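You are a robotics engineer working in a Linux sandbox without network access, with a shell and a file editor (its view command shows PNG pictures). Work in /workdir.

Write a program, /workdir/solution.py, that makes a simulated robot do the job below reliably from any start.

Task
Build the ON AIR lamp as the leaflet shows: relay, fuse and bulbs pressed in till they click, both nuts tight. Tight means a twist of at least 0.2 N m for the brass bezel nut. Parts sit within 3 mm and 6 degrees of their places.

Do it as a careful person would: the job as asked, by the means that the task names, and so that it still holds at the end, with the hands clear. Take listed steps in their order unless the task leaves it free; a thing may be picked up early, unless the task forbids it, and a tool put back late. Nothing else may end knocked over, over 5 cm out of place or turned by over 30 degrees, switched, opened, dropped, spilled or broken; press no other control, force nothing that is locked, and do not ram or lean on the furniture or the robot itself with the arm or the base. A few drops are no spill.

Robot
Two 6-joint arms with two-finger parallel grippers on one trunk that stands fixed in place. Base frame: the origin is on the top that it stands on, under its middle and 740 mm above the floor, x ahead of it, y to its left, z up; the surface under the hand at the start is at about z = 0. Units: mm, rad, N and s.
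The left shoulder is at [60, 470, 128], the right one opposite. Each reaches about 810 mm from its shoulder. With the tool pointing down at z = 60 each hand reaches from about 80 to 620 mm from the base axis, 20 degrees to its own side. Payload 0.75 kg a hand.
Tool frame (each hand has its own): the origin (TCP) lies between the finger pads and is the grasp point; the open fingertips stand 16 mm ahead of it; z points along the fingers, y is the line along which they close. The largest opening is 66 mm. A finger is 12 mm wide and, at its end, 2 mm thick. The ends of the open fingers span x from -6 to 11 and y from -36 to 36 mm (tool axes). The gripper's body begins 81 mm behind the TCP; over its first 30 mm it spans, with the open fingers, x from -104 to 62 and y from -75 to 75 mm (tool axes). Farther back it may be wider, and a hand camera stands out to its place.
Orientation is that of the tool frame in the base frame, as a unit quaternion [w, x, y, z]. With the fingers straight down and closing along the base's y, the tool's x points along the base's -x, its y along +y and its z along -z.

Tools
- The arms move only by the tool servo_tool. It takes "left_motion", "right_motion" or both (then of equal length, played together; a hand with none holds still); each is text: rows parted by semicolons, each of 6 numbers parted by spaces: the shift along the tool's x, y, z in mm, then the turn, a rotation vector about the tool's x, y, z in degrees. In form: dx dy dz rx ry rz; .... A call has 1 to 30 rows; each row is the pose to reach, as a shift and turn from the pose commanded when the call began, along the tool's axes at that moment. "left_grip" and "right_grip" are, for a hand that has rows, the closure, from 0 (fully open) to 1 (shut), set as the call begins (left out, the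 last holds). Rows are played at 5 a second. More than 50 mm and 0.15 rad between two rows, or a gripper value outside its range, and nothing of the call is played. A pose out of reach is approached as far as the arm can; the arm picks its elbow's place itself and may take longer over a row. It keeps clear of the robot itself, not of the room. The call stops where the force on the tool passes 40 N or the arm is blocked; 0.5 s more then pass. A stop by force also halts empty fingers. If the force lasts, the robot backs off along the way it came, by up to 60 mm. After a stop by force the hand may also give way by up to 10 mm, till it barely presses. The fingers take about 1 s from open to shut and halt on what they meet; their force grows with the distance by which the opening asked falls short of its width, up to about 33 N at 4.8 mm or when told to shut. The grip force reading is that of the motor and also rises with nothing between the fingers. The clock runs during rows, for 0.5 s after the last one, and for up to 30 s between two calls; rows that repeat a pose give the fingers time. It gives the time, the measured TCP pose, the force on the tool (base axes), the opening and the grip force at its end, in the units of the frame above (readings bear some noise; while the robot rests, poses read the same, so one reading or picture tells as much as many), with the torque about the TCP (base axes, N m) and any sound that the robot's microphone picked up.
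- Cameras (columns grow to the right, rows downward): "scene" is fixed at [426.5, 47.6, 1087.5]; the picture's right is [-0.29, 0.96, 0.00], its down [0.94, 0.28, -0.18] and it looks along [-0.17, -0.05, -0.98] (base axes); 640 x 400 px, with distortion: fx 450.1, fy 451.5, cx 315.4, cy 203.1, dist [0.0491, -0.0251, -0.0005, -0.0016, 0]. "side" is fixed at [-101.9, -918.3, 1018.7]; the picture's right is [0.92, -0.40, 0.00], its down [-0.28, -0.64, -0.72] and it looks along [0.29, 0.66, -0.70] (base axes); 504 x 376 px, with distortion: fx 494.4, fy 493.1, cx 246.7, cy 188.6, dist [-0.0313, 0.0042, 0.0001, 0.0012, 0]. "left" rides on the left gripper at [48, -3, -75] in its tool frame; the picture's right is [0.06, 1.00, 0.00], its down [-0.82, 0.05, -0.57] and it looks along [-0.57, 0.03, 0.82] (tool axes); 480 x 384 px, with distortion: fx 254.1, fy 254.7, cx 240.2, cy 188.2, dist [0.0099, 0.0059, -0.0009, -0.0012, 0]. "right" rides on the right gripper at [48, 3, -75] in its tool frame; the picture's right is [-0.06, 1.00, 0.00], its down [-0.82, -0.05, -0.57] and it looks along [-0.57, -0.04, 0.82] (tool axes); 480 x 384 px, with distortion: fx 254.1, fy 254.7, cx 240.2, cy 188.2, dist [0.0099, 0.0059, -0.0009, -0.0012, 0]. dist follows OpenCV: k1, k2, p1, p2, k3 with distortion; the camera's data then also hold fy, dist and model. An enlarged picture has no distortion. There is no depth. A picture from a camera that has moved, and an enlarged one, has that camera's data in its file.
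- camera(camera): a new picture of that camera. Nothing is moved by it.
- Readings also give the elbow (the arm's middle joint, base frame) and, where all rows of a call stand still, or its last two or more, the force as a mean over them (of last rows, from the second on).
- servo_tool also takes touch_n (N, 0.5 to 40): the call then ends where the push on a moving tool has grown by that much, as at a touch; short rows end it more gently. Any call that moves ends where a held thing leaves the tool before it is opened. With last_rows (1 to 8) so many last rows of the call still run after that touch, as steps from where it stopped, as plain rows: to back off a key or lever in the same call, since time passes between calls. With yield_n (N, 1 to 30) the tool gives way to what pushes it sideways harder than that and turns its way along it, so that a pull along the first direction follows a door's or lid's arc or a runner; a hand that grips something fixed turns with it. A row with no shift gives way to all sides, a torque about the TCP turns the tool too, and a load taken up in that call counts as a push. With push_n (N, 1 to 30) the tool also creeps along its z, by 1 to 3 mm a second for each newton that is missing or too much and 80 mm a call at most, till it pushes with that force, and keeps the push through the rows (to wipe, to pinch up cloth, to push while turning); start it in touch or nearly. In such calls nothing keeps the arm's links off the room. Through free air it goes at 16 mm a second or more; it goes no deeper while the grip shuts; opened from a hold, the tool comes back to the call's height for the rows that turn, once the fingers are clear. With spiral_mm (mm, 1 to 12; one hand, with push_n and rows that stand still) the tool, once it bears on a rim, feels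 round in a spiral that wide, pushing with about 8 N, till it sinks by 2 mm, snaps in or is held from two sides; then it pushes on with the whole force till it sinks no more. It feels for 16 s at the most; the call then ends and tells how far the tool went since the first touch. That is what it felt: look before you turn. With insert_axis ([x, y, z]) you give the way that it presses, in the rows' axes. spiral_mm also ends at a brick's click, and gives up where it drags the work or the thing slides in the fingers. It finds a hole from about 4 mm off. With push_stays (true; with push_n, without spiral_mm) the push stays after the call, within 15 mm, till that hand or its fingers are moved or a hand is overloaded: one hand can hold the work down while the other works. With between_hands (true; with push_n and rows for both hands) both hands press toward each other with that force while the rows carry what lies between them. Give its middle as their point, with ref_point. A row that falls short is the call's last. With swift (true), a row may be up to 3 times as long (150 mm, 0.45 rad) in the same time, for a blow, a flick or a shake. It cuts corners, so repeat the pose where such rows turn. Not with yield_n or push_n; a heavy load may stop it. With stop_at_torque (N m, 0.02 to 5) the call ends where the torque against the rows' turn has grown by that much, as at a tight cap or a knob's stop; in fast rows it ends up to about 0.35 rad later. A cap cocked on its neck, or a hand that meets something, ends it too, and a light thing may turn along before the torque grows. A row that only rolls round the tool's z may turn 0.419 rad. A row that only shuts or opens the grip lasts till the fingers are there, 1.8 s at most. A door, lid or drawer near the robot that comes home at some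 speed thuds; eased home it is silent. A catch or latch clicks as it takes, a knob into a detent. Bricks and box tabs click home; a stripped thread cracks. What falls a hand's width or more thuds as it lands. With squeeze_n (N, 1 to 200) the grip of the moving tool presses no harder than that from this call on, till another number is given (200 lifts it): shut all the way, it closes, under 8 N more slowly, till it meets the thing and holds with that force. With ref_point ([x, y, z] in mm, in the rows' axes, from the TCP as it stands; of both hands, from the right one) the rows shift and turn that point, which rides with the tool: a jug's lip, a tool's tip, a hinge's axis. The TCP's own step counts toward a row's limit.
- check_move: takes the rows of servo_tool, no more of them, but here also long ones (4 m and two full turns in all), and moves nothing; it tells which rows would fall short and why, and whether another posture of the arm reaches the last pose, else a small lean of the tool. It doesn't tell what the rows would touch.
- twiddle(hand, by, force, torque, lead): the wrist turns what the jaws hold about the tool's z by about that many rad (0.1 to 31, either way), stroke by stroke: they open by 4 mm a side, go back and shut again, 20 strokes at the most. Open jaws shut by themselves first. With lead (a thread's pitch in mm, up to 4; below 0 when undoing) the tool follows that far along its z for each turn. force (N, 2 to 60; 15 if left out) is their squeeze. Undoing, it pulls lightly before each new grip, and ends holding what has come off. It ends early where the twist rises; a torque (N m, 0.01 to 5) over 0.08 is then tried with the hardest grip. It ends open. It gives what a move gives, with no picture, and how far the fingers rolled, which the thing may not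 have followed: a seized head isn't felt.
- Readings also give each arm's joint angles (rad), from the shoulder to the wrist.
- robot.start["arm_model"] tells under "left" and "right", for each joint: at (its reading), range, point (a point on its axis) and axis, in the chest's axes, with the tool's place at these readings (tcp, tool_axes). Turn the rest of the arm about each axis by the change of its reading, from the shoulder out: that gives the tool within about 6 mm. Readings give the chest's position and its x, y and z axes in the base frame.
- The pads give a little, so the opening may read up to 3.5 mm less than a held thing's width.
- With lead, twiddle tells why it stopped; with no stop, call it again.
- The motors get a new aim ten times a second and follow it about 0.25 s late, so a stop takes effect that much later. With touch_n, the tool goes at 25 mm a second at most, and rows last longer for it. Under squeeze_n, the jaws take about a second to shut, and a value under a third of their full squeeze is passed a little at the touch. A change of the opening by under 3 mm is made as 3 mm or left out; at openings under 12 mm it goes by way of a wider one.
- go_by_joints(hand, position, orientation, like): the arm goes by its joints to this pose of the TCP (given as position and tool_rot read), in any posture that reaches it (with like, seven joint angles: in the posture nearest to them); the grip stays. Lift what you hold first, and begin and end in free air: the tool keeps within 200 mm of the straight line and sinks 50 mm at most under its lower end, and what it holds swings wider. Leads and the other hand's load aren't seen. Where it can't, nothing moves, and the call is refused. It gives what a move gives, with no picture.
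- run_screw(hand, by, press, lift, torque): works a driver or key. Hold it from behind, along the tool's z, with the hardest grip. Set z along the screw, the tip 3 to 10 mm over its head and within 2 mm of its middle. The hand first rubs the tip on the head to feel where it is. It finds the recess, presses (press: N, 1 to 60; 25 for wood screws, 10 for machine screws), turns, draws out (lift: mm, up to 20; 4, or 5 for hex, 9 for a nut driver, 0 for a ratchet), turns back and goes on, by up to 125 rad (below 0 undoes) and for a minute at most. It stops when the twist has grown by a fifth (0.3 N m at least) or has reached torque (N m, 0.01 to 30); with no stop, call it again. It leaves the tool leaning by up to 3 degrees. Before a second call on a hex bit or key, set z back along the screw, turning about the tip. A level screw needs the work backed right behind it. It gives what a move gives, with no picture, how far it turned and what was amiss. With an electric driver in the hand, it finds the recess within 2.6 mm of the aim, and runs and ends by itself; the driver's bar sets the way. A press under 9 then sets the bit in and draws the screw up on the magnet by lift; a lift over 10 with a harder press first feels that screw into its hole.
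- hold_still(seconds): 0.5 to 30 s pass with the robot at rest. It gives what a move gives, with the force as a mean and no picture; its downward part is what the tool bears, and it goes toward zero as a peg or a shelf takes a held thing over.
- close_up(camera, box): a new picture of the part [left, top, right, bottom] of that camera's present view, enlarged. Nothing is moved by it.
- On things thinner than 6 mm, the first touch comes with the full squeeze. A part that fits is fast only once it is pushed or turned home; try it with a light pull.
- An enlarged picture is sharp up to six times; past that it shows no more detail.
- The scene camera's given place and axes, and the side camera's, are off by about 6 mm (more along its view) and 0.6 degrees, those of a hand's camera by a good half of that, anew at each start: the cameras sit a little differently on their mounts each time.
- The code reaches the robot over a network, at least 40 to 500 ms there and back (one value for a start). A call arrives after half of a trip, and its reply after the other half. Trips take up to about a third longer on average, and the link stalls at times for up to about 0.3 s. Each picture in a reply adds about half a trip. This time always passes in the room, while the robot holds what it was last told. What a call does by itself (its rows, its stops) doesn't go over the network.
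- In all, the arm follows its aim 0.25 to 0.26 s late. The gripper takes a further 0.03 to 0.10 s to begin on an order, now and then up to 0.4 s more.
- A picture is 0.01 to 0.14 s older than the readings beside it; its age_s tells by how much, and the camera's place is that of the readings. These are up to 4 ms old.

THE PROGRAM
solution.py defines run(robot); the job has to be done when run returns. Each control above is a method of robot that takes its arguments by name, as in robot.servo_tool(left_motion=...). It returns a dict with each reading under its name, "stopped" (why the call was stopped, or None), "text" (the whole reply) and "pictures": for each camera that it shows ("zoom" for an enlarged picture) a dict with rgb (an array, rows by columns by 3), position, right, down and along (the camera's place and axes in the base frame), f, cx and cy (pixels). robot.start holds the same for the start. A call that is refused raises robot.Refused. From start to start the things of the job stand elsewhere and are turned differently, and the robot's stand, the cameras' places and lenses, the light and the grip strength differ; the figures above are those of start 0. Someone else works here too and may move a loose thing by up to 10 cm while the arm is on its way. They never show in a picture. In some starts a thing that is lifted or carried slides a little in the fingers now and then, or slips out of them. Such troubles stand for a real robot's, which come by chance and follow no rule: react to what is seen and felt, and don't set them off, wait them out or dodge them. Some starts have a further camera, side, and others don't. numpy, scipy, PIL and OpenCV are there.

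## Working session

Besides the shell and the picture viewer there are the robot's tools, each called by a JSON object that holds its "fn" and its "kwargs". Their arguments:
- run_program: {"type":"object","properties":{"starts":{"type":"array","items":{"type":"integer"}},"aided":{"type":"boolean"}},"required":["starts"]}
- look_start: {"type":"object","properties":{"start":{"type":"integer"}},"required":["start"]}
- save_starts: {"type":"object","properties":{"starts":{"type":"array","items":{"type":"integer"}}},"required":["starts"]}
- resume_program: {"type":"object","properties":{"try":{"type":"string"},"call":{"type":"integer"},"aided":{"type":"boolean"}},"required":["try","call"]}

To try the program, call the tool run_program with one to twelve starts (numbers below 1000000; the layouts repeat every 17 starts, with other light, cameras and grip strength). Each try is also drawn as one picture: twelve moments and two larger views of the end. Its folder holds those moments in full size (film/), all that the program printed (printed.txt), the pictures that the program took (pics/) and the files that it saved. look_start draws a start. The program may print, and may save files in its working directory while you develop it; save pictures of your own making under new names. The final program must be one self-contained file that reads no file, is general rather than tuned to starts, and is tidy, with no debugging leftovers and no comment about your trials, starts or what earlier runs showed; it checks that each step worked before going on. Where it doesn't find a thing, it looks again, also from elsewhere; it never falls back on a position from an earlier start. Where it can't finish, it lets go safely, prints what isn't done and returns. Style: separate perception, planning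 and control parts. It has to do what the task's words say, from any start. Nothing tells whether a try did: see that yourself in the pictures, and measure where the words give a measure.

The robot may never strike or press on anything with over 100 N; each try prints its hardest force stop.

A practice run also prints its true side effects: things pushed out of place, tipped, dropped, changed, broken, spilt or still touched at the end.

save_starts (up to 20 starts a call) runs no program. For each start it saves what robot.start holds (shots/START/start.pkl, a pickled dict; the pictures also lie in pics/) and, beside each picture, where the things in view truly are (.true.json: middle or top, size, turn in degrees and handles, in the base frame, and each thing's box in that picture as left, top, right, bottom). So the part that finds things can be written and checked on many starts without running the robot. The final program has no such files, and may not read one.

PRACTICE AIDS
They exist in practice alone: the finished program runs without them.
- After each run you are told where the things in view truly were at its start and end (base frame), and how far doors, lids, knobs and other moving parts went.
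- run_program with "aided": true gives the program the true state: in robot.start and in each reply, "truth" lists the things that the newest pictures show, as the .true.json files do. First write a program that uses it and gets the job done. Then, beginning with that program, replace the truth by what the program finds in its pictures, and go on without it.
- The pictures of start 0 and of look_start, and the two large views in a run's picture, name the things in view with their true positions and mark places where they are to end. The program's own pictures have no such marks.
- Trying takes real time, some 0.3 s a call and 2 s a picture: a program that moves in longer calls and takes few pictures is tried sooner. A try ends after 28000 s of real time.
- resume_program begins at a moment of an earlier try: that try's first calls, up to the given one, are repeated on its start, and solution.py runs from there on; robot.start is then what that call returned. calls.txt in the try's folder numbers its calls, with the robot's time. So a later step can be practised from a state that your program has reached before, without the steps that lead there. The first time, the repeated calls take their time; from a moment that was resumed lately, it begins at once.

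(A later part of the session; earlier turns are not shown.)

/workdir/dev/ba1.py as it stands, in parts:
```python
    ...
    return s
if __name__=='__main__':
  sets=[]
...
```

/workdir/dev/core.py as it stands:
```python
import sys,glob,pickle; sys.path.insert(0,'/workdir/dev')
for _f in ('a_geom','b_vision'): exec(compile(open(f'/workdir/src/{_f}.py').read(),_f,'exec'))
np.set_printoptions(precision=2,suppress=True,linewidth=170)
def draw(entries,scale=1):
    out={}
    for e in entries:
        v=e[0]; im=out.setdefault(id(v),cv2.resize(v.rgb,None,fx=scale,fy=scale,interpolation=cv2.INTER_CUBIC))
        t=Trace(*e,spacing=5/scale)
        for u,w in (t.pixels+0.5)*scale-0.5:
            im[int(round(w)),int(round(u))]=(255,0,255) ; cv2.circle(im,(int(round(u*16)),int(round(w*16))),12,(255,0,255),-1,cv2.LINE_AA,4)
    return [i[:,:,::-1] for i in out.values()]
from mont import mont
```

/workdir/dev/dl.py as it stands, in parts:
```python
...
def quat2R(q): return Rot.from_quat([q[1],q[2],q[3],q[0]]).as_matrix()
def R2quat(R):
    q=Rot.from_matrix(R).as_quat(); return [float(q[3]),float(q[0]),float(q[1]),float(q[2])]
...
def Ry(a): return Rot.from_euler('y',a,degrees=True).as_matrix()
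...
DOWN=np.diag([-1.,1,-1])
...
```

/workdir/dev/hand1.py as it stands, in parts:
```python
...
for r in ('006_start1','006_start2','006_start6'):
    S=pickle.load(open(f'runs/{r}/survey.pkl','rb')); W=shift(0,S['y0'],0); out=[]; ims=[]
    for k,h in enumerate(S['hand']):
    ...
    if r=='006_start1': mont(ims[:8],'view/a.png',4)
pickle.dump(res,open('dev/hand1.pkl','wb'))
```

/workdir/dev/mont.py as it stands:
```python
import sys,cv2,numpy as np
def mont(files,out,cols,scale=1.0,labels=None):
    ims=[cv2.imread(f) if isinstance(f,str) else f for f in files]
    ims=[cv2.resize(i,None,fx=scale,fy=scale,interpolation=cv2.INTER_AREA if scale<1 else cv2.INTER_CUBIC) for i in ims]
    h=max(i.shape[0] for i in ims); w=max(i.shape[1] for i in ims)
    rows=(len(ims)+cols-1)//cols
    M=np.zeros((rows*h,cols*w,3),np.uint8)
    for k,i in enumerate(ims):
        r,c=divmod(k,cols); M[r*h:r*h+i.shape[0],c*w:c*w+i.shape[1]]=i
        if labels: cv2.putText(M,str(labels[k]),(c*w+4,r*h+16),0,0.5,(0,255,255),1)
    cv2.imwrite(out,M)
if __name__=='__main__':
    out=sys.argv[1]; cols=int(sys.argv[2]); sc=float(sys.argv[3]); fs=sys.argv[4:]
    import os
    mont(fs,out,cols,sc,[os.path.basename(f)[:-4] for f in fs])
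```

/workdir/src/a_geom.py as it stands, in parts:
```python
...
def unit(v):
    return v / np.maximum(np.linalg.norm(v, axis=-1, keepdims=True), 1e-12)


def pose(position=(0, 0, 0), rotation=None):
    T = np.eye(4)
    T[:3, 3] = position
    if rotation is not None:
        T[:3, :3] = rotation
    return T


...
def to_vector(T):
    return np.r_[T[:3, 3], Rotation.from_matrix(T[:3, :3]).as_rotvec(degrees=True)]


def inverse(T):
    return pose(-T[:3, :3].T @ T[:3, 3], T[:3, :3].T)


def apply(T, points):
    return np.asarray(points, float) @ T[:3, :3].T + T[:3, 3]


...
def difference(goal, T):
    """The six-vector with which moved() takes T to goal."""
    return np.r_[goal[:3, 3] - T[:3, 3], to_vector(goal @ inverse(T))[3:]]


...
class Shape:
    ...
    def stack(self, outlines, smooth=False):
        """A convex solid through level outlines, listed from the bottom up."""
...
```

View /workdir/view/a.png

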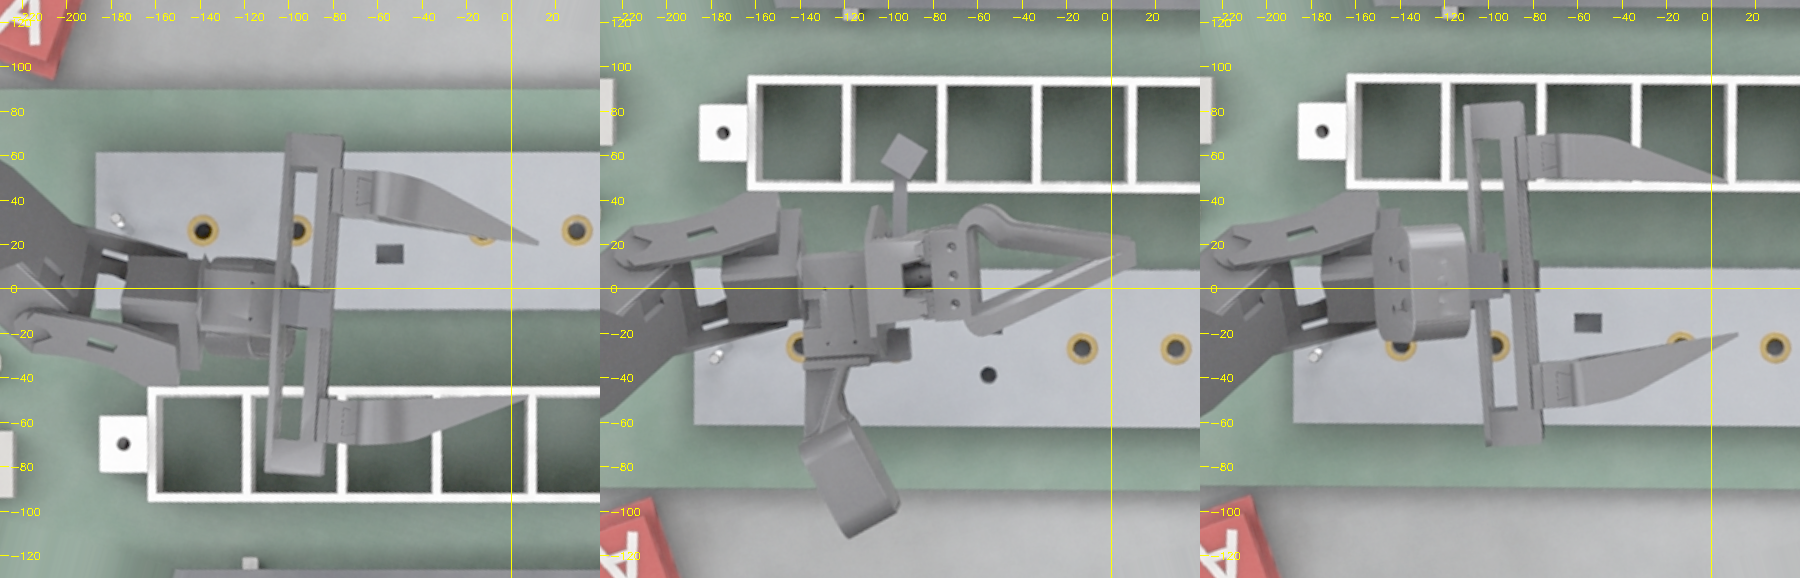

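View /workdir/view/b.png

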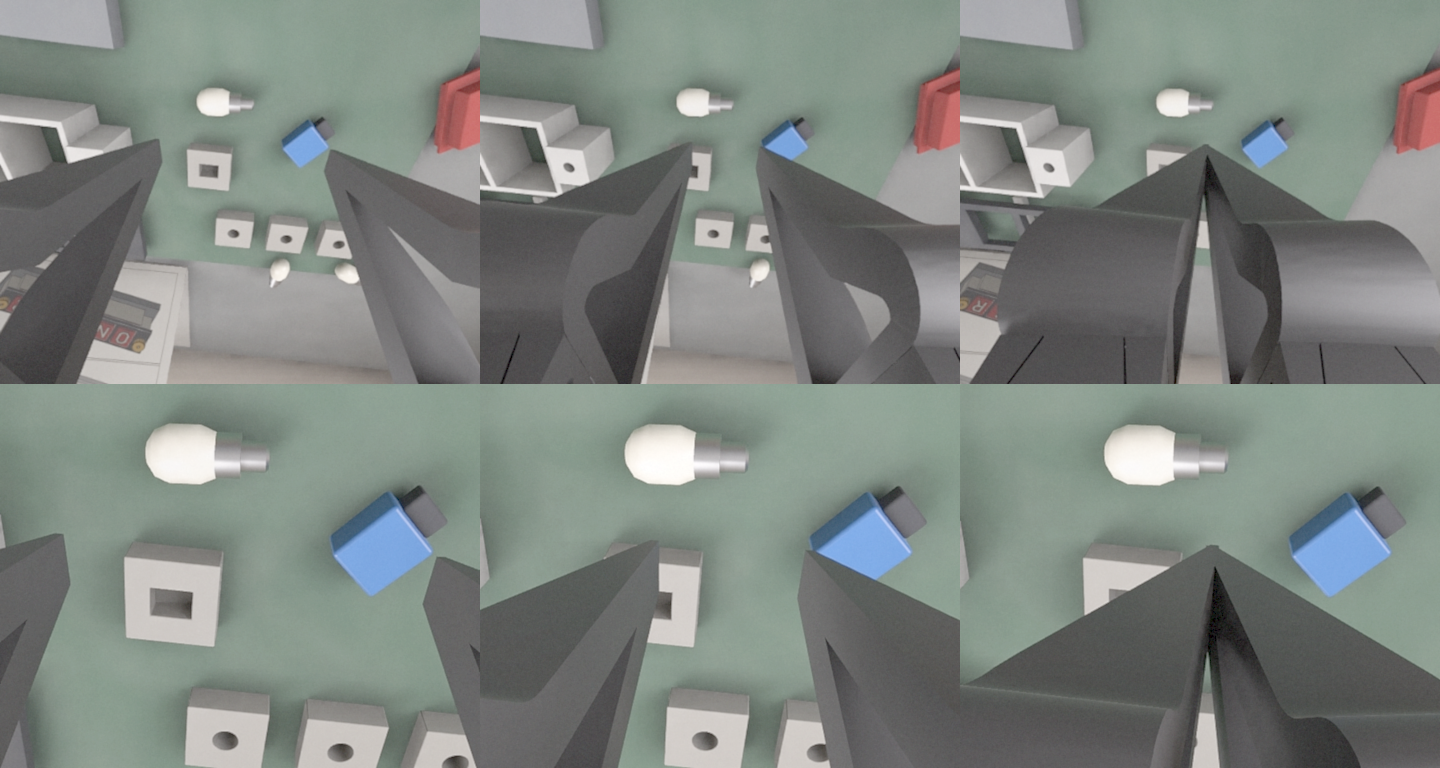

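```bash
cd /workdir; python3 dev/hand1.py >/dev/null; cat > dev/kin1.py <<'E'
from core import *
from scipy.optimize import least_squares
J6=[0,1,3,4,5,6]
class Kin:
    def __init__(s,m,chest):
        s.at=np.array(m['at'])[J6]; s.pt=np.array(m['point'])[J6]+chest; s.ax=unit(np.array(m['axis'])[J6])
        s.T0=pose(np.array(m['tcp'])+chest,Rotation.from_matrix(np.array(m['tool_axes']).T).as_matrix())
    def fk(s,q,full=False):
        T=np.eye(4); P=[];A=[]
        for p,a,d in zip(s.pt,s.ax,q-s.at):
            P.append(apply(T,p)); A.append(T[:3,:3]@a)
            R=Rotation.from_rotvec(a*d).as_matrix(); T=T@pose(p-R@p,R)
        T=T@s.T0
        if not full: return T
        P=np.array(P);A=np.array(A)
        return T,np.r_[np.cross(A,T[:3,3]-P).T,np.degrees(A.T)],P,A
    def ik(s,G,q):
        for _ in range(20):
            T,J,_,_=s.fk(q,True); d=difference(G,T); q=q+np.linalg.solve(J,d)
            if abs(d).max()<1e-4: break
        return q
if __name__=='__main__':
  res=pickle.load(open('dev/hand1.pkl','rb'))
  for r,out in res.items():
    S=pickle.load(open(f'runs/{r}/survey.pkl','rb'))
    for hand in ('left','right'):
        K=Kin(S['model'][hand],np.array([0,0,128.]))
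        D=[o for o in out if o['hand']==hand and o['sup']>0.45]
        e=np.array([difference(pose(*o['pose']),K.fk(np.array(o['q'])[J6])) for o in D])
        rows=[];Y=[]
        for o in D:
            T0=pose(*o['pose']); q=K.ik(T0,np.array(o['q'])[J6]); T,J,P,A=K.fk(q,True)
            R=T[:3,:3]; p=T[:3,3]
            sk=lambda v:np.array([[0,-v[2],v[1]],[v[2],0,-v[0]],[-v[1],v[0],0]])
            tool=np.block([[R,np.zeros((3,3))],[np.zeros((3,3)),R]])
            world=np.block([[np.eye(3),-sk(p-[300,0,30])*np.pi/180],[np.zeros((3,3)),np.eye(3)]])
            # gravity lever arms
            com=[(P[1]+P[2])/2,(P[2]+P[4])/2,(P[4]+p)/2]; m=[.8,1.,.7]; first=[1,2,5]
            tau=np.array([sum(mm*np.cross(c-P[j],[0,0,-9.81e-3])@A[j] for c,mm,f in zip(com,m,first) if j<=f) for j in range(6)])
            Jd=J*np.pi/180
            links=np.stack([np.r_[unit(P[2]-P[1]),0,0,0],np.r_[unit(P[4]-P[2]),0,0,0]],1)
            rows.append(dict(tool=tool,world=world,joint=Jd,grav=(Jd*tau)[:,[1,2,4]],links=links,gain=Jd*q,sign=(Jd*np.sign(tau))[:,[4]],
                 play=Jd*np.sign(K.ik(pose(*o['cmd']),q)-q)))
            Y.append(difference(o['true'],T0))
        Y=np.array(Y); print(r,hand,len(D),'fk vs reading',e.mean(0),e.std(0),'raw',Y.std(0))
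        w=np.tile([1,1,1,4,4,4.],len(D))
        for keys in (['tool','world'],['tool','joint'],['tool','world','joint'],['tool','world','joint','grav'],['tool','world','joint','grav','links'],['tool','world','joint','grav','gain'],['tool','world','joint','grav','play']):
            M=np.vstack([np.hstack([x[k] for k in keys]) for x in rows]); y=Y.ravel(); ww=w.copy()
            for it in range(10):
                x=np.linalg.solve((M*ww[:,None]**2).T@M+0.01*np.eye(M.shape[1]),(M*ww[:,None]**2).T@y); rr=(y-M@x)
                ww=w/np.sqrt(1+np.repeat(((rr*w).reshape(-1,6)**2).sum(1),6)/4)
            print('   ',keys[1:],1.48*np.median(abs(rr.reshape(-1,6)),0), x if keys[-1]=='grav' else '')
E
python3 dev/kin1.py
```

```text
006_start1 left 25 fk vs reading [-0.05 -0.07 -0.06  0.02 -0.01 -0.  ] [0.24 0.21 0.23 0.05 0.08 0.07] raw [3.45 2.29 1.31 0.2  0.24 0.07]
    ['world'] [0.17 0.28 0.54 0.05 0.07 0.03] 
    ['joint'] [0.34 0.25 0.34 0.12 0.08 0.04] 
    ['world', 'joint'] [0.17 0.11 0.14 0.03 0.05 0.03] 
    ['world', 'joint', 'grav'] [0.15 0.12 0.11 0.02 0.04 0.03] [-5.49  0.8   0.31 -0.04 -0.21  0.52  0.15 -0.29  0.69  0.05 -0.29  0.01 -0.02  0.23  0.51  0.06 -0.33 -0.52 -0.   -0.13  0.02]
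    ['world', 'joint', 'grav', 'links'] [0.15 0.13 0.1  0.03 0.04 0.03] 
    ['world', 'joint', 'grav', 'gain'] [0.17 0.12 0.1  0.02 0.05 0.03] 
    ['world', 'joint', 'grav', 'play'] [0.17 0.11 0.12 0.03 0.03 0.03] 
006_start1 right 25 fk vs reading [ 0.04 -0.05 -0.04 -0.02  0.01  0.01] [0.23 0.23 0.27 0.06 0.06 0.07] raw [1.56 1.56 2.28 0.84 0.41 0.5 ]
    ['world'] [1.05 1.68 4.54 0.65 0.53 0.39] 
    ['joint'] [0.38 0.59 0.5  0.05 0.08 0.05] 
    ['world', 'joint'] [0.21 0.26 0.22 0.05 0.06 0.04] 
    ['world', 'joint', 'grav'] [0.22 0.2  0.22 0.06 0.06 0.04] [ 0.83  2.7   3.17 -0.07 -0.17  0.32 -0.77 -1.62 -0.57 -0.09  0.21 -0.29 -0.7  -0.08 -0.86  2.66  0.01  0.32 -0.02  0.17 -0.21]
    ['world', 'joint', 'grav', 'links'] [0.16 0.23 0.18 0.06 0.06 0.04] 
    ['world', 'joint', 'grav', 'gain'] [0.14 0.24 0.22 0.06 0.05 0.05] 
    ['world', 'joint', 'grav', 'play'] [0.21 0.21 0.22 0.06 0.06 0.05] 
006_start2 left 24 fk vs reading [-0.15 -0.02 -0.06  0.02 -0.01 -0.01] [0.16 0.32 0.28 0.07 0.07 0.06] raw [2.63 2.78 1.21 0.81 0.59 0.45]
    ['world'] [0.88 2.34 3.41 0.7  0.4  0.35] 
    ['joint'] [1.36 0.7  0.7  0.2  0.12 0.07] 
    ['world', 'joint'] [0.17 0.11 0.3  0.03 0.04 0.03] 
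    ['world', 'joint', 'grav'] [0.15 0.12 0.2  0.03 0.04 0.02] [-2.26 -3.22  0.35 -0.33 -0.54  1.11 -0.07  0.51 -0.32 -0.17  0.37 -0.35 -1.2  -0.27 -0.7   2.59  1.23 -1.12 -0.01  0.15 -0.23]
    ['world', 'joint', 'grav', 'links'] [0.17 0.14 0.21 0.03 0.04 0.02] 
    ['world', 'joint', 'grav', 'gain'] [0.18 0.14 0.23 0.03 0.04 0.03] 
    ['world', 'joint', 'grav', 'play'] [0.17 0.11 0.18 0.03 0.03 0.03] 
006_start2 right 26 fk vs reading [ 0.07 -0.01  0.09  0.01 -0.01 -0.  ] [0.18 0.2  0.34 0.06 0.06 0.06] raw [1.84 2.66 1.29 0.37 0.29 0.24]
    ['world'] [0.72 1.28 3.2  0.46 0.23 0.25] 
    ['joint'] [0.21 0.37 0.36 0.06 0.07 0.03] 
    ['world', 'joint'] [0.09 0.13 0.12 0.02 0.03 0.02] 
    ['world', 'joint', 'grav'] [0.1  0.12 0.11 0.02 0.03 0.02] [-2.01  2.54 -5.96  0.26 -0.31 -0.11 -0.76 -1.24 -3.18 -0.27  0.29 -0.16  0.89 -0.29 -0.17 -2.05 -0.34 -0.11 -0.    0.05 -0.06]
    ['world', 'joint', 'grav', 'links'] [0.12 0.11 0.12 0.02 0.03 0.02] 
    ['world', 'joint', 'grav', 'gain'] [0.11 0.1  0.11 0.03 0.02 0.02] 
    ['world', 'joint', 'grav', 'play'] [0.12 0.07 0.12 0.03 0.03 0.02] 
006_start6 left 25 fk vs reading [-0.04  0.05 -0.01  0.    0.01  0.  ] [0.24 0.27 0.28 0.07 0.06 0.06] raw [1.79 2.64 1.57 0.57 0.68 0.45]
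    ['world'] [2.2  2.12 5.61 0.91 0.84 0.36] 
    ['joint'] [1.35 0.8  0.67 0.08 0.07 0.04] 
    ['world', 'joint'] [0.17 0.16 0.14 0.02 0.05 0.03] 
    ['world', 'joint', 'grav'] [0.16 0.14 0.13 0.03 0.04 0.03] [-1.12  1.34 -0.96 -0.37  0.12 -0.34 -1.06  2.44  1.53 -0.21  0.02 -0.14 -1.37 -0.07 -0.08  4.05 -0.48  0.35 -0.01  0.07 -0.25]
    ['world', 'joint', 'grav', 'links'] [0.14 0.13 0.11 0.03 0.04 0.03] 
    ['world', 'joint', 'grav', 'gain'] [0.15 0.12 0.14 0.03 0.04 0.03] 
    ['world', 'joint', 'grav', 'play'] [0.16 0.12 0.12 0.03 0.04 0.03] 
006_start6 right 26 fk vs reading [-0.05 -0.1  -0.08 -0.01  0.02 -0.  ] [0.22 0.21 0.31 0.08 0.05 0.06] raw [2.03 6.33 1.19 1.12 0.6  0.92]
    ['world'] [1.57 1.19 4.09 0.45 0.47 0.09] 
    ['joint'] [1.23 1.94 1.87 0.14 0.12 0.05] 
    ['world', 'joint'] [0.14 0.12 0.13 0.04 0.04 0.03] 
    ['world', 'joint', 'grav'] [0.15 0.12 0.13 0.05 0.04 0.03] [-0.1   3.33  0.56 -0.02 -0.39 -1.23 -1.67 -2.83 -1.1  -0.25 -0.18 -0.88  0.97  0.15 -0.15 -0.35 -2.18 -1.23 -0.    0.04 -0.1 ]
    ['world', 'joint', 'grav', 'links'] [0.16 0.16 0.13 0.05 0.03 0.03] 
    ['world', 'joint', 'grav', 'gain'] [0.11 0.15 0.11 0.04 0.04 0.03] 
    ['world', 'joint', 'grav', 'play'] [0.16 0.1  0.13 0.05 0.04 0.03] 
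```

```bash
cd /workdir; cat > solution.py <<'E'
import sys; sys.path.insert(0,'/workdir/dev')
from kin1 import *
from dl import R2quat, quat2R, DOWN, Rz, Ry
def run(robot):
    out=[]
    robot.go_by_joints(hand='right',position=[260,-560,220],orientation=R2quat(DOWN))
    h='left'; K=Kin(robot.start['arm_model'][h],np.array([0,0,128.]))
    for p,R in (([260,120,130],DOWN),([330,380,110],DOWN),([260,0,130],Ry(-45)@DOWN)):
        r=robot.go_by_joints(hand=h,position=p,orientation=R2quat(R)); C=pose(p,R)
        qc=K.ik(C,np.array(r[h+'_joint angles'])[J6])
        def rec(r,tag):
            T=pose(r[h+'_position'],quat2R(r[h+'_tool_rot'])); qj=np.array(r[h+'_joint angles'])[J6]
            out.append(dict(tag=tag,qc=qc.copy(),qj=qj,q=K.ik(T,qj),F=r[h+'_wrist_force'],M=r[h+'_ft_torque'],t=r['time_s'],J=K.fk(qj,True)[1]))
        rec(r,'go')
        for j in range(6):
            for s in [1]*9+[-1]*18+[1]*9:
                qc[j]+=np.radians(0.25)*s; N=K.fk(qc); v=to_vector(inverse(C)@N); C=N
                rec(robot.servo_tool(left_motion=' '.join('%.4f'%x for x in v)),j)
    pickle.dump(out,open('j.pkl','wb'))
E
cat > dev/plot.py <<'E'
import cv2,numpy as np
def plot(series,w=320,h=220,title=''):
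    im=np.full((h,w,3),255,np.uint8); X=np.concatenate([s[0] for s in series]); Y=np.concatenate([s[1] for s in series])
    x0,x1,y0,y1=X.min(),X.max()+1e-9,Y.min(),Y.max()+1e-9
    for (x,y),c in zip(series,[(200,0,0),(0,0,200),(0,150,0),(150,0,150),(0,150,150),(0,0,0)]):
        P=np.stack([35+(np.array(x)-x0)/(x1-x0)*(w-45),h-20-(np.array(y)-y0)/(y1-y0)*(h-40)],1).astype(np.int32)
        cv2.polylines(im,[P],False,c,1,cv2.LINE_AA)
        for p in P: cv2.circle(im,tuple(map(int,p)),2,c,-1)
    for t,p in ((f'{y1:.2f}',(0,22)),(f'{y0:.2f}',(0,h-20)),(f'{x0:.2f}',(30,h-5)),(f'{x1:.2f}',(w-45,h-5)),(title,(60,12))): cv2.putText(im,t,p,0,0.38,(0,0,0))
    return im
E
```

```text
(no output)
```

{"fn": "run_program", "kwargs": {"starts": [14], "aided": true}}

```text
start 14: the program ran to its end; ended at 523 s after 652 calls; force stops 0; side effects: none; picture: runs/008_start14/film.png
truly, at the start (base frame, mm): white reflector grid middle [370.0, 35.0, 32.0], turned -90.0 degrees; red letter lens middle [284.0, -181.0, 21.0], turned 82.0 degrees; red letter lens middle [162.0, -147.0, 16.0], turned -154.0 degrees; red letter lens middle [146.0, 247.0, 11.0], turned 110.0 degrees; red letter lens middle [314.0, 453.0, 17.0], turned 117.0 degrees; red letter lens middle [206.0, 386.0, 21.0], turned 110.0 degrees; black lamp bezel middle [463.0, 35.0, 22.0], turned -90.0 degrees; blue tally relay middle [347.0, 344.0, 19.0], turned 48.0 degrees; orange fuse carrier middle [487.0, -168.0, 17.0], turned -151.0 degrees; push-in bulb middle [326.0, 280.0, 19.0], turned 111.0 degrees; push-in bulb middle [501.0, 347.0, 19.0], turned -19.0 degrees; push-in bulb middle [492.0, 425.0, 19.0], turned 72.0 degrees; push-in bulb middle [290.0, -399.0,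 9.0], turned 56.0 degrees; push-in bulb middle [389.0, -188.0, 19.0], turned -131.0 degrees; brass bezel nut middle [515.0, -280.0, 9.0], turned 178.0 degrees; brass bezel nut middle [349.0, -336.0, 17.0], turned 90.0 degrees
truly, at the end (base frame, mm): white reflector grid middle [370.0, 35.0, 32.0], turned -90.0 degrees; red letter lens middle [284.0, -181.0, 21.0], turned 82.0 degrees; red letter lens middle [162.0, -147.0, 16.0], turned -154.0 degrees; red letter lens middle [146.0, 247.0, 11.0], turned 110.0 degrees; red letter lens middle [314.0, 453.0, 17.0], turned 117.0 degrees; red letter lens middle [206.0, 386.0, 21.0], turned 110.0 degrees; black lamp bezel middle [463.0, 35.0, 22.0], turned -90.0 degrees; blue tally relay middle [347.0, 344.0, 19.0], turned 48.0 degrees; orange fuse carrier middle [487.0, -168.0, 17.0], turned -151.0 degrees; push-in bulb middle [326.0, 280.0, 19.0], turned 111.0 degrees; push-in bulb middle [501.0, 347.0, 19.0], turned -19.0 degrees; push-in bulb middle [492.0, 425.0, 19.0], turned 72.0 degrees; push-in bulb middle [290.0, -399.0, 9.0], turned 56.0 degrees; push-in bulb middle [389.0, -188.0, 19.0], turned -131.0 degrees; brass bezel nut middle [515.0, -280.0, 9.0], turned 178.0 degrees; brass bezel nut middle [349.0, -336.0, 17.0], turned 90.0 degrees
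```

```bash
cd /workdir; d=$(ls -d runs/*|tail -1); cat > dev/t2.py <<E
from core import *
from plot import plot
D=pickle.load(open('$d/j.pkl','rb')); ims=[]; ims2=[]
for o in D:
    J=o['J'].copy(); J[:3]/=1000; J[3:]*=np.pi/180; o['tau']=J.T@np.r_[o['F'],o['M']]
n=len(D)//3
for k in range(3):
    B=D[k*n:(k+1)*n]; print(np.degrees(B[0]['qc']),np.degrees(B[0]['qc']-B[0]['q']),B[0]['tau'])
    for j in range(6):
        S=[o for o in B if o['tag']==j]; qc=np.degrees([o['qc'][j] for o in S]); q=np.degrees([o['q'][j] for o in S]); tau=np.array([o['tau'][j] for o in S])
        ims.append(plot([(qc-qc[-1],q-qc[-1])],title=f'q vs cmd j{j}'))
        e=np.degrees([o['qc'][j]-o['q'][j] for o in B]); t=np.array([o['tau'][j] for o in B]); c=np.polyfit(e,t,1)
        ims2.append(plot([(qc-q,tau)],title=f'tau vs err j{j} {c[0]:.3f} {c[1]:.3f}'))
mont(ims+ims2,'view/a.png',6)
E
python3 dev/t2.py
```

```text
[60.24 10.78 95.05  0.04 74.2  60.19] [ 0.05 -1.62  0.05  0.05 -0.13  0.38] [-0.03 -0.01 -2.69  0.05 -1.73  0.03]
[ 18.43  -9.07 123.46   0.02  65.66  18.38] [-0.02 -1.16  0.05  0.04 -0.23 -0.27] [ 0.    0.21 -2.11 -0.05 -1.29 -0.03]
[ 82.87  27.11  81.68 -47.53  71.89  98.69] [-0.09 -0.38 -0.71 -0.6  -0.01  0.44] [-1.03 -0.17  1.86  0.48  1.42  0.03]
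```

View /workdir/view/a.png

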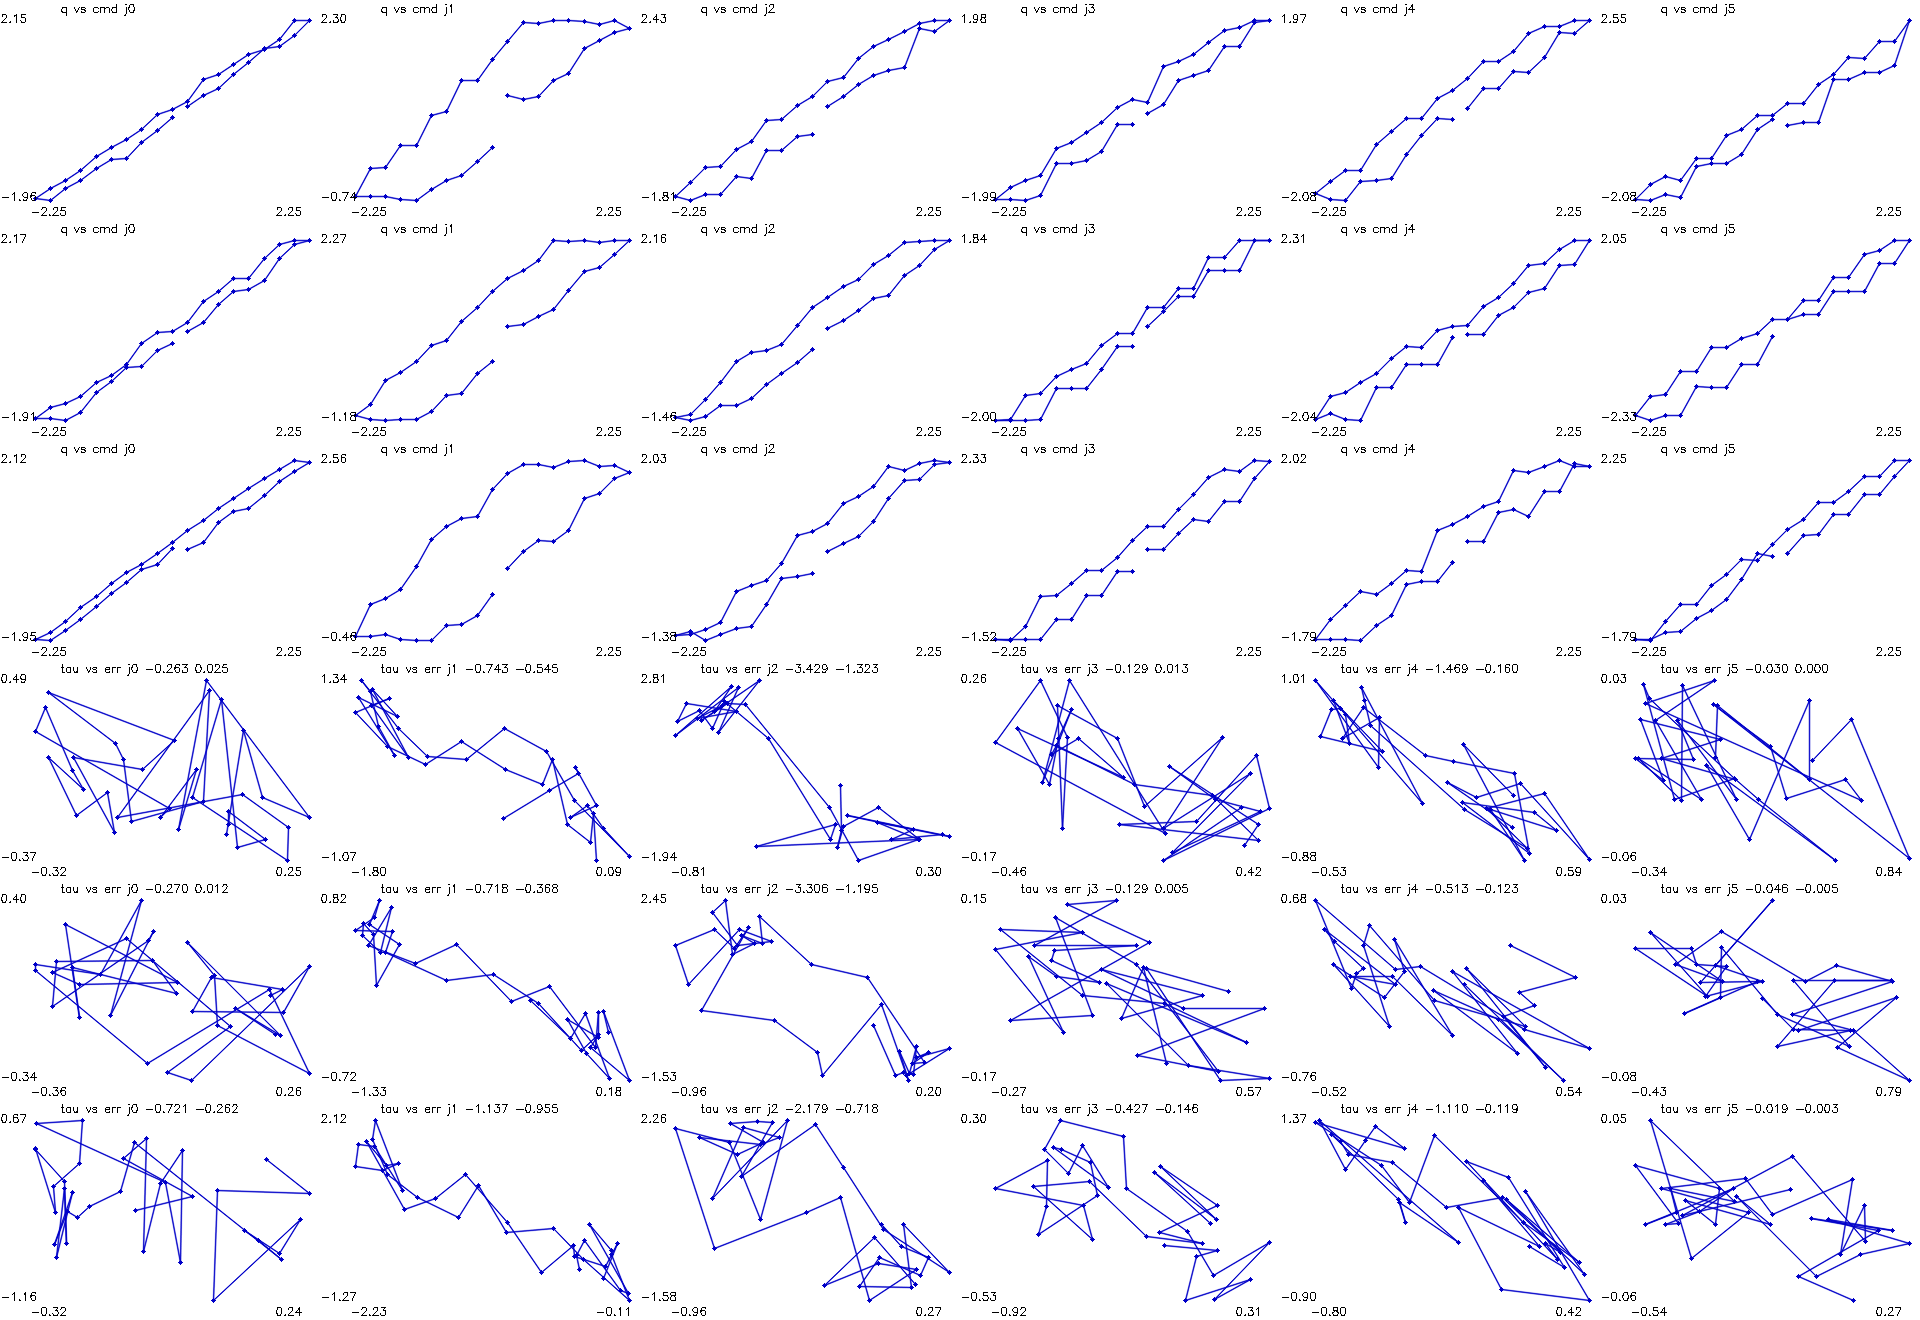

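```bash
cd /workdir; python3 - <<'E'
import sys; sys.path.insert(0,'dev')
from core import *
D=pickle.load(open('runs/008_start14/j.pkl','rb')); n=len(D)//3
B=D[n:2*n]
for j in (0,2,5):
    print('joint',j)
    for k in range(1+36*j,1+36*j+27):
        print(np.degrees(B[k]['q']-B[k-1]['q']),'  e',np.degrees(B[k]['qc']-B[k]['q']), np.degrees(B[k]['qj']-B[k-1]['qj'])[j].round(2))
E
```

```text
joint 0
[ 0.06 -0.04  0.04 -0.   -0.   -0.4 ]   e [ 0.17 -1.12  0.01  0.04 -0.23  0.13] 0.0
[ 0.22 -0.03  0.03  0.   -0.   -0.01]   e [ 0.19 -1.09 -0.02  0.04 -0.23  0.14] 0.17
[ 0.41  0.02 -0.05  0.01  0.02  0.29]   e [ 0.03 -1.11  0.02  0.03 -0.25 -0.15] 0.52
[ 0.29 -0.03  0.07 -0.04 -0.15  0.08]   e [-0.01 -1.09 -0.05  0.07 -0.1  -0.23] 0.23
[ 0.05 -0.03  0.11 -0.   -0.09 -0.29]   e [ 0.2  -1.06 -0.16  0.07 -0.01  0.06] 0.0
[ 0.19 -0.01 -0.02  0.    0.02  0.07]   e [ 0.26 -1.05 -0.14  0.07 -0.03 -0.01] 0.29
[ 0.52 -0.01 -0.   -0.11  0.06 -0.01]   e [-0.01 -1.04 -0.14  0.18 -0.09 -0.  ] 0.52
[ 0.3  -0.06  0.1  -0.03 -0.15  0.32]   e [-0.06 -0.98 -0.24  0.21  0.06 -0.32] 0.29
[ 0.11 -0.    0.    0.    0.   -0.01]   e [ 0.08 -0.98 -0.24  0.21  0.06 -0.31] 0.0
[-0.02 -0.12 -0.01  0.07 -0.02 -0.39]   e [-0.16 -0.86 -0.24  0.14  0.08  0.08] 0.0
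[-0.08 -0.01  0.01  0.   -0.    0.26]   e [-0.32 -0.86 -0.25  0.14  0.08 -0.18] 0.0
[-0.31  0.01 -0.06 -0.    0.04 -0.08]   e [-0.26 -0.87 -0.19  0.14  0.04 -0.1 ] -0.29
[-0.47 -0.06  0.06  0.28  0.03 -0.01]   e [-0.04 -0.81 -0.25 -0.13  0.01 -0.09] -0.52
[ 0.   -0.05  0.07 -0.16 -0.09  0.07]   e [-0.29 -0.76 -0.32  0.03  0.11 -0.16] 0.0
[-0.28 -0.01 -0.03 -0.12  0.08  0.  ]   e [-0.26 -0.75 -0.29  0.15  0.03 -0.16] -0.29
[-0.24  0.   -0.    0.12 -0.04 -0.06]   e [-0.28 -0.76 -0.29  0.03  0.06 -0.1 ] -0.11
[-0.48  0.    0.04  0.04  0.06 -0.04]   e [-0.04 -0.76 -0.33 -0.   -0.   -0.06] -0.52
[-0.2  -0.03  0.06 -0.   -0.02 -0.19]   e [-0.1  -0.73 -0.38  0.    0.02  0.13] -0.17
[-0.03  0.03 -0.03 -0.12  0.04  0.25]   e [-0.31 -0.75 -0.35  0.12 -0.01 -0.11] 0.0
[-0.24 -0.05  0.01 -0.    0.04  0.1 ]   e [-0.32 -0.7  -0.37  0.12 -0.05 -0.21] -0.34
[-0.47 -0.06  0.06  0.04 -0.25 -0.02]   e [-0.11 -0.64 -0.43  0.08  0.2  -0.19] -0.46
[-0.26  0.02 -0.02 -0.    0.   -0.26]   e [-0.1  -0.66 -0.41  0.09  0.2   0.07] -0.34
[-0.15 -0.   -0.04 -0.08  0.18  0.11]   e [-0.19 -0.66 -0.37  0.17  0.01 -0.04] -0.17
[-0.32 -0.04  0.08  0.12 -0.08 -0.14]   e [-0.12 -0.62 -0.45  0.05  0.09  0.09] -0.29
[-0.16  0.03 -0.03 -0.    0.    0.07]   e [-0.21 -0.66 -0.41  0.05  0.09  0.02] 0.0
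[-0.1  -0.01  0.01 -0.   -0.    0.01]   e [-0.36 -0.65 -0.42  0.06  0.09  0.01] -0.23
[-0.25 -0.03 -0.01 -0.12  0.07  0.14]   e [-0.36 -0.62 -0.41  0.18  0.02 -0.13] -0.29
joint 2
[-0.02  0.07 -0.03  0.04  0.07 -0.04]   e [-0.03 -0.01 -0.12 -0.    0.02 -0.03] 0.0
[ 0.01  0.05  0.16 -0.08 -0.06  0.05]   e [-0.04 -0.06 -0.03  0.08  0.08 -0.08] 0.17
[0.01 0.12 0.21 0.   0.03 0.01]   e [-0.05 -0.18  0.01  0.08  0.05 -0.08] 0.23
[-0.04 -0.02  0.24  0.12  0.11 -0.09]   e [-0.01 -0.16  0.02 -0.04 -0.06  0.01] 0.29
[-0.04  0.06  0.07  0.04 -0.02 -0.06]   e [ 0.04 -0.22  0.2  -0.08 -0.04  0.07] 0.11
[ 0.08  0.02  0.39 -0.12 -0.01  0.13]   e [-0.04 -0.24  0.06  0.04 -0.03 -0.05] 0.4
[-0.04  0.06  0.2   0.08 -0.04 -0.08]   e [ 0.01 -0.3   0.11 -0.04  0.01  0.02] 0.06
[ 0.03 -0.01  0.32 -0.04 -0.05  0.05]   e [-0.03 -0.28  0.04 -0.    0.07 -0.03] 0.34
[ 0.06 -0.02  0.2  -0.07 -0.03  0.2 ]   e [-0.08 -0.26  0.09  0.07  0.1  -0.23] 0.17
[-0.01  0.05 -0.01  0.04  0.07 -0.14]   e [-0.07 -0.31 -0.15  0.04  0.03 -0.09] 0.0
[-0.03  0.04 -0.02  0.04  0.09 -0.05]   e [-0.04 -0.35 -0.38 -0.   -0.05 -0.04] 0.0
[ 0.01  0.05 -0.03  0.   -0.02  0.01]   e [-0.05 -0.4  -0.6  -0.   -0.03 -0.04] -0.11
[ 0.03  0.06 -0.26 -0.15  0.13  0.21]   e [-0.08 -0.46 -0.59  0.15 -0.16 -0.26] -0.17
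[-0.06  0.05 -0.17  0.2  -0.07 -0.14]   e [-0.02 -0.51 -0.68 -0.04 -0.09 -0.11] -0.11
[-0.01 -0.07 -0.3  -0.    0.01 -0.12]   e [-0.01 -0.45 -0.62 -0.04 -0.1   0.01] -0.4
[-0.01  0.05 -0.16 -0.04  0.    0.  ]   e [ 0.01 -0.49 -0.71  0.   -0.1   0.01] -0.11
[-0.08  0.   -0.22  0.04 -0.04 -0.09]   e [ 0.08 -0.5  -0.74 -0.04 -0.07  0.1 ] -0.17
[ 0.06 -0.04 -0.19  0.04 -0.02  0.05]   e [ 0.02 -0.45 -0.8  -0.08 -0.05  0.05] -0.23
[ 0.01 -0.01 -0.35 -0.04 -0.11  0.03]   e [ 0.01 -0.44 -0.7  -0.04  0.06  0.02] -0.4
[ 0.01  0.09 -0.39 -0.    0.3   0.01]   e [-0.   -0.54 -0.55 -0.04 -0.24  0.02] -0.29
[ 0.02 -0.07 -0.12  0.04 -0.07  0.  ]   e [-0.02 -0.47 -0.69 -0.08 -0.18  0.01] -0.17
[-0.01  0.01 -0.03  0.   -0.34 -0.01]   e [-0.01 -0.47 -0.9  -0.08  0.16  0.02] 0.0
[-0.05  0.01 -0.2   0.08  0.04 -0.08]   e [ 0.04 -0.48 -0.96 -0.16  0.11  0.1 ] -0.23
[-0.03 -0.06 -0.42 -0.04  0.01 -0.01]   e [ 0.06 -0.42 -0.79 -0.12  0.11  0.11] -0.46
[ 0.01  0.04 -0.34 -0.04  0.19  0.02]   e [ 0.06 -0.46 -0.71 -0.08 -0.08  0.09] -0.34
[-0.08  0.06 -0.31  0.04 -0.   -0.21]   e [ 0.13 -0.52 -0.65 -0.12 -0.08  0.3 ] -0.29
[-0.03 -0.08 -0.05  0.   -0.23  0.08]   e [ 0.16 -0.43 -0.84 -0.12  0.15  0.21] -0.11
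joint 5
[0. 0. 0. 0. 0. 0.]   e [ 0.   -0.44 -0.34 -0.    0.06  0.14] 0.0
[-0.   -0.    0.    0.   -0.    0.11]   e [ 0.   -0.44 -0.34 -0.    0.06  0.27] 0.11
[ 0.   -0.01 -0.01 -0.    0.02  0.  ]   e [ 0.   -0.43 -0.33 -0.    0.04  0.52] 0.0
[-0.   -0.    0.    0.   -0.    0.57]   e [ 0.   -0.43 -0.33 -0.01  0.04  0.2 ] 0.57
[0. 0. 0. 0. 0. 0.]   e [ 0.   -0.43 -0.33 -0.01  0.04  0.45] 0.0
[0. 0. 0. 0. 0. 0.]   e [ 0.   -0.43 -0.33 -0.01  0.04  0.7 ] 0.0
[-0.   -0.    0.    0.01 -0.    0.68]   e [ 0.01 -0.43 -0.33 -0.01  0.04  0.27] 0.63
[0. 0. 0. 0. 0. 0.]   e [ 0.01 -0.43 -0.33 -0.01  0.04  0.52] 0.0
[-0.    0.01  0.01  0.   -0.02  0.57]   e [ 0.01 -0.44 -0.34 -0.02  0.06  0.2 ] 0.57
[0. 0. 0. 0. 0. 0.]   e [ 0.01 -0.44 -0.34 -0.02  0.06 -0.05] 0.0
[-0.02 -0.01  0.01 -0.   -0.   -0.25]   e [ 0.03 -0.43 -0.35 -0.01  0.06 -0.05] -0.29
[ 0.02  0.01 -0.01 -0.    0.   -0.09]   e [ 0.01 -0.44 -0.34 -0.01  0.06 -0.21] 0.0
[ 0.    0.   -0.   -0.    0.   -0.57]   e [ 0.01 -0.44 -0.34 -0.01  0.06  0.11] -0.63
[0. 0. 0. 0. 0. 0.]   e [ 0.01 -0.44 -0.34 -0.01  0.06 -0.14] 0.0
[ 0.    0.   -0.   -0.    0.   -0.57]   e [ 0.   -0.44 -0.34 -0.    0.06  0.18] -0.57
[ 0.   -0.01 -0.01 -0.    0.02  0.  ]   e [ 0.   -0.43 -0.33 -0.    0.04 -0.07] 0.0
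[ 0.    0.   -0.   -0.    0.   -0.45]   e [ 0.   -0.43 -0.33 -0.    0.04  0.14] -0.52
[-0.    0.01  0.01  0.   -0.02 -0.  ]   e [ 0.   -0.44 -0.34 -0.    0.06 -0.11] 0.0
[ 0.   -0.    0.   -0.    0.   -0.34]   e [-0.   -0.44 -0.34  0.    0.06 -0.02] -0.29
[-0.01  0.01 -0.03 -0.    0.02 -0.12]   e [ 0.   -0.45 -0.31  0.    0.04 -0.15] 0.0
[ 0.   -0.    0.   -0.    0.   -0.23]   e [ 0.   -0.45 -0.31  0.    0.04 -0.18] -0.4
[-0. -0.  0.  0. -0. -0.]   e [ 0.   -0.45 -0.31  0.    0.04 -0.43] 0.0
[ 0.   -0.    0.   -0.    0.   -0.57]   e [ 0.   -0.45 -0.31  0.01  0.04 -0.11] -0.63
[-0.    0.01  0.01  0.   -0.02 -0.  ]   e [ 0.   -0.46 -0.32  0.01  0.06 -0.36] 0.0
[ 0.   -0.    0.   -0.    0.   -0.57]   e [-0.   -0.46 -0.32  0.01  0.06 -0.04] -0.46
[-0.02  0.07 -0.07  0.04  0.11 -0.04]   e [ 0.02 -0.53 -0.25 -0.02 -0.06 -0.25] 0.0
[ 0.    0.01  0.01 -0.   -0.02 -0.45]   e [ 0.02 -0.54 -0.26 -0.02 -0.03 -0.04] -0.63
```

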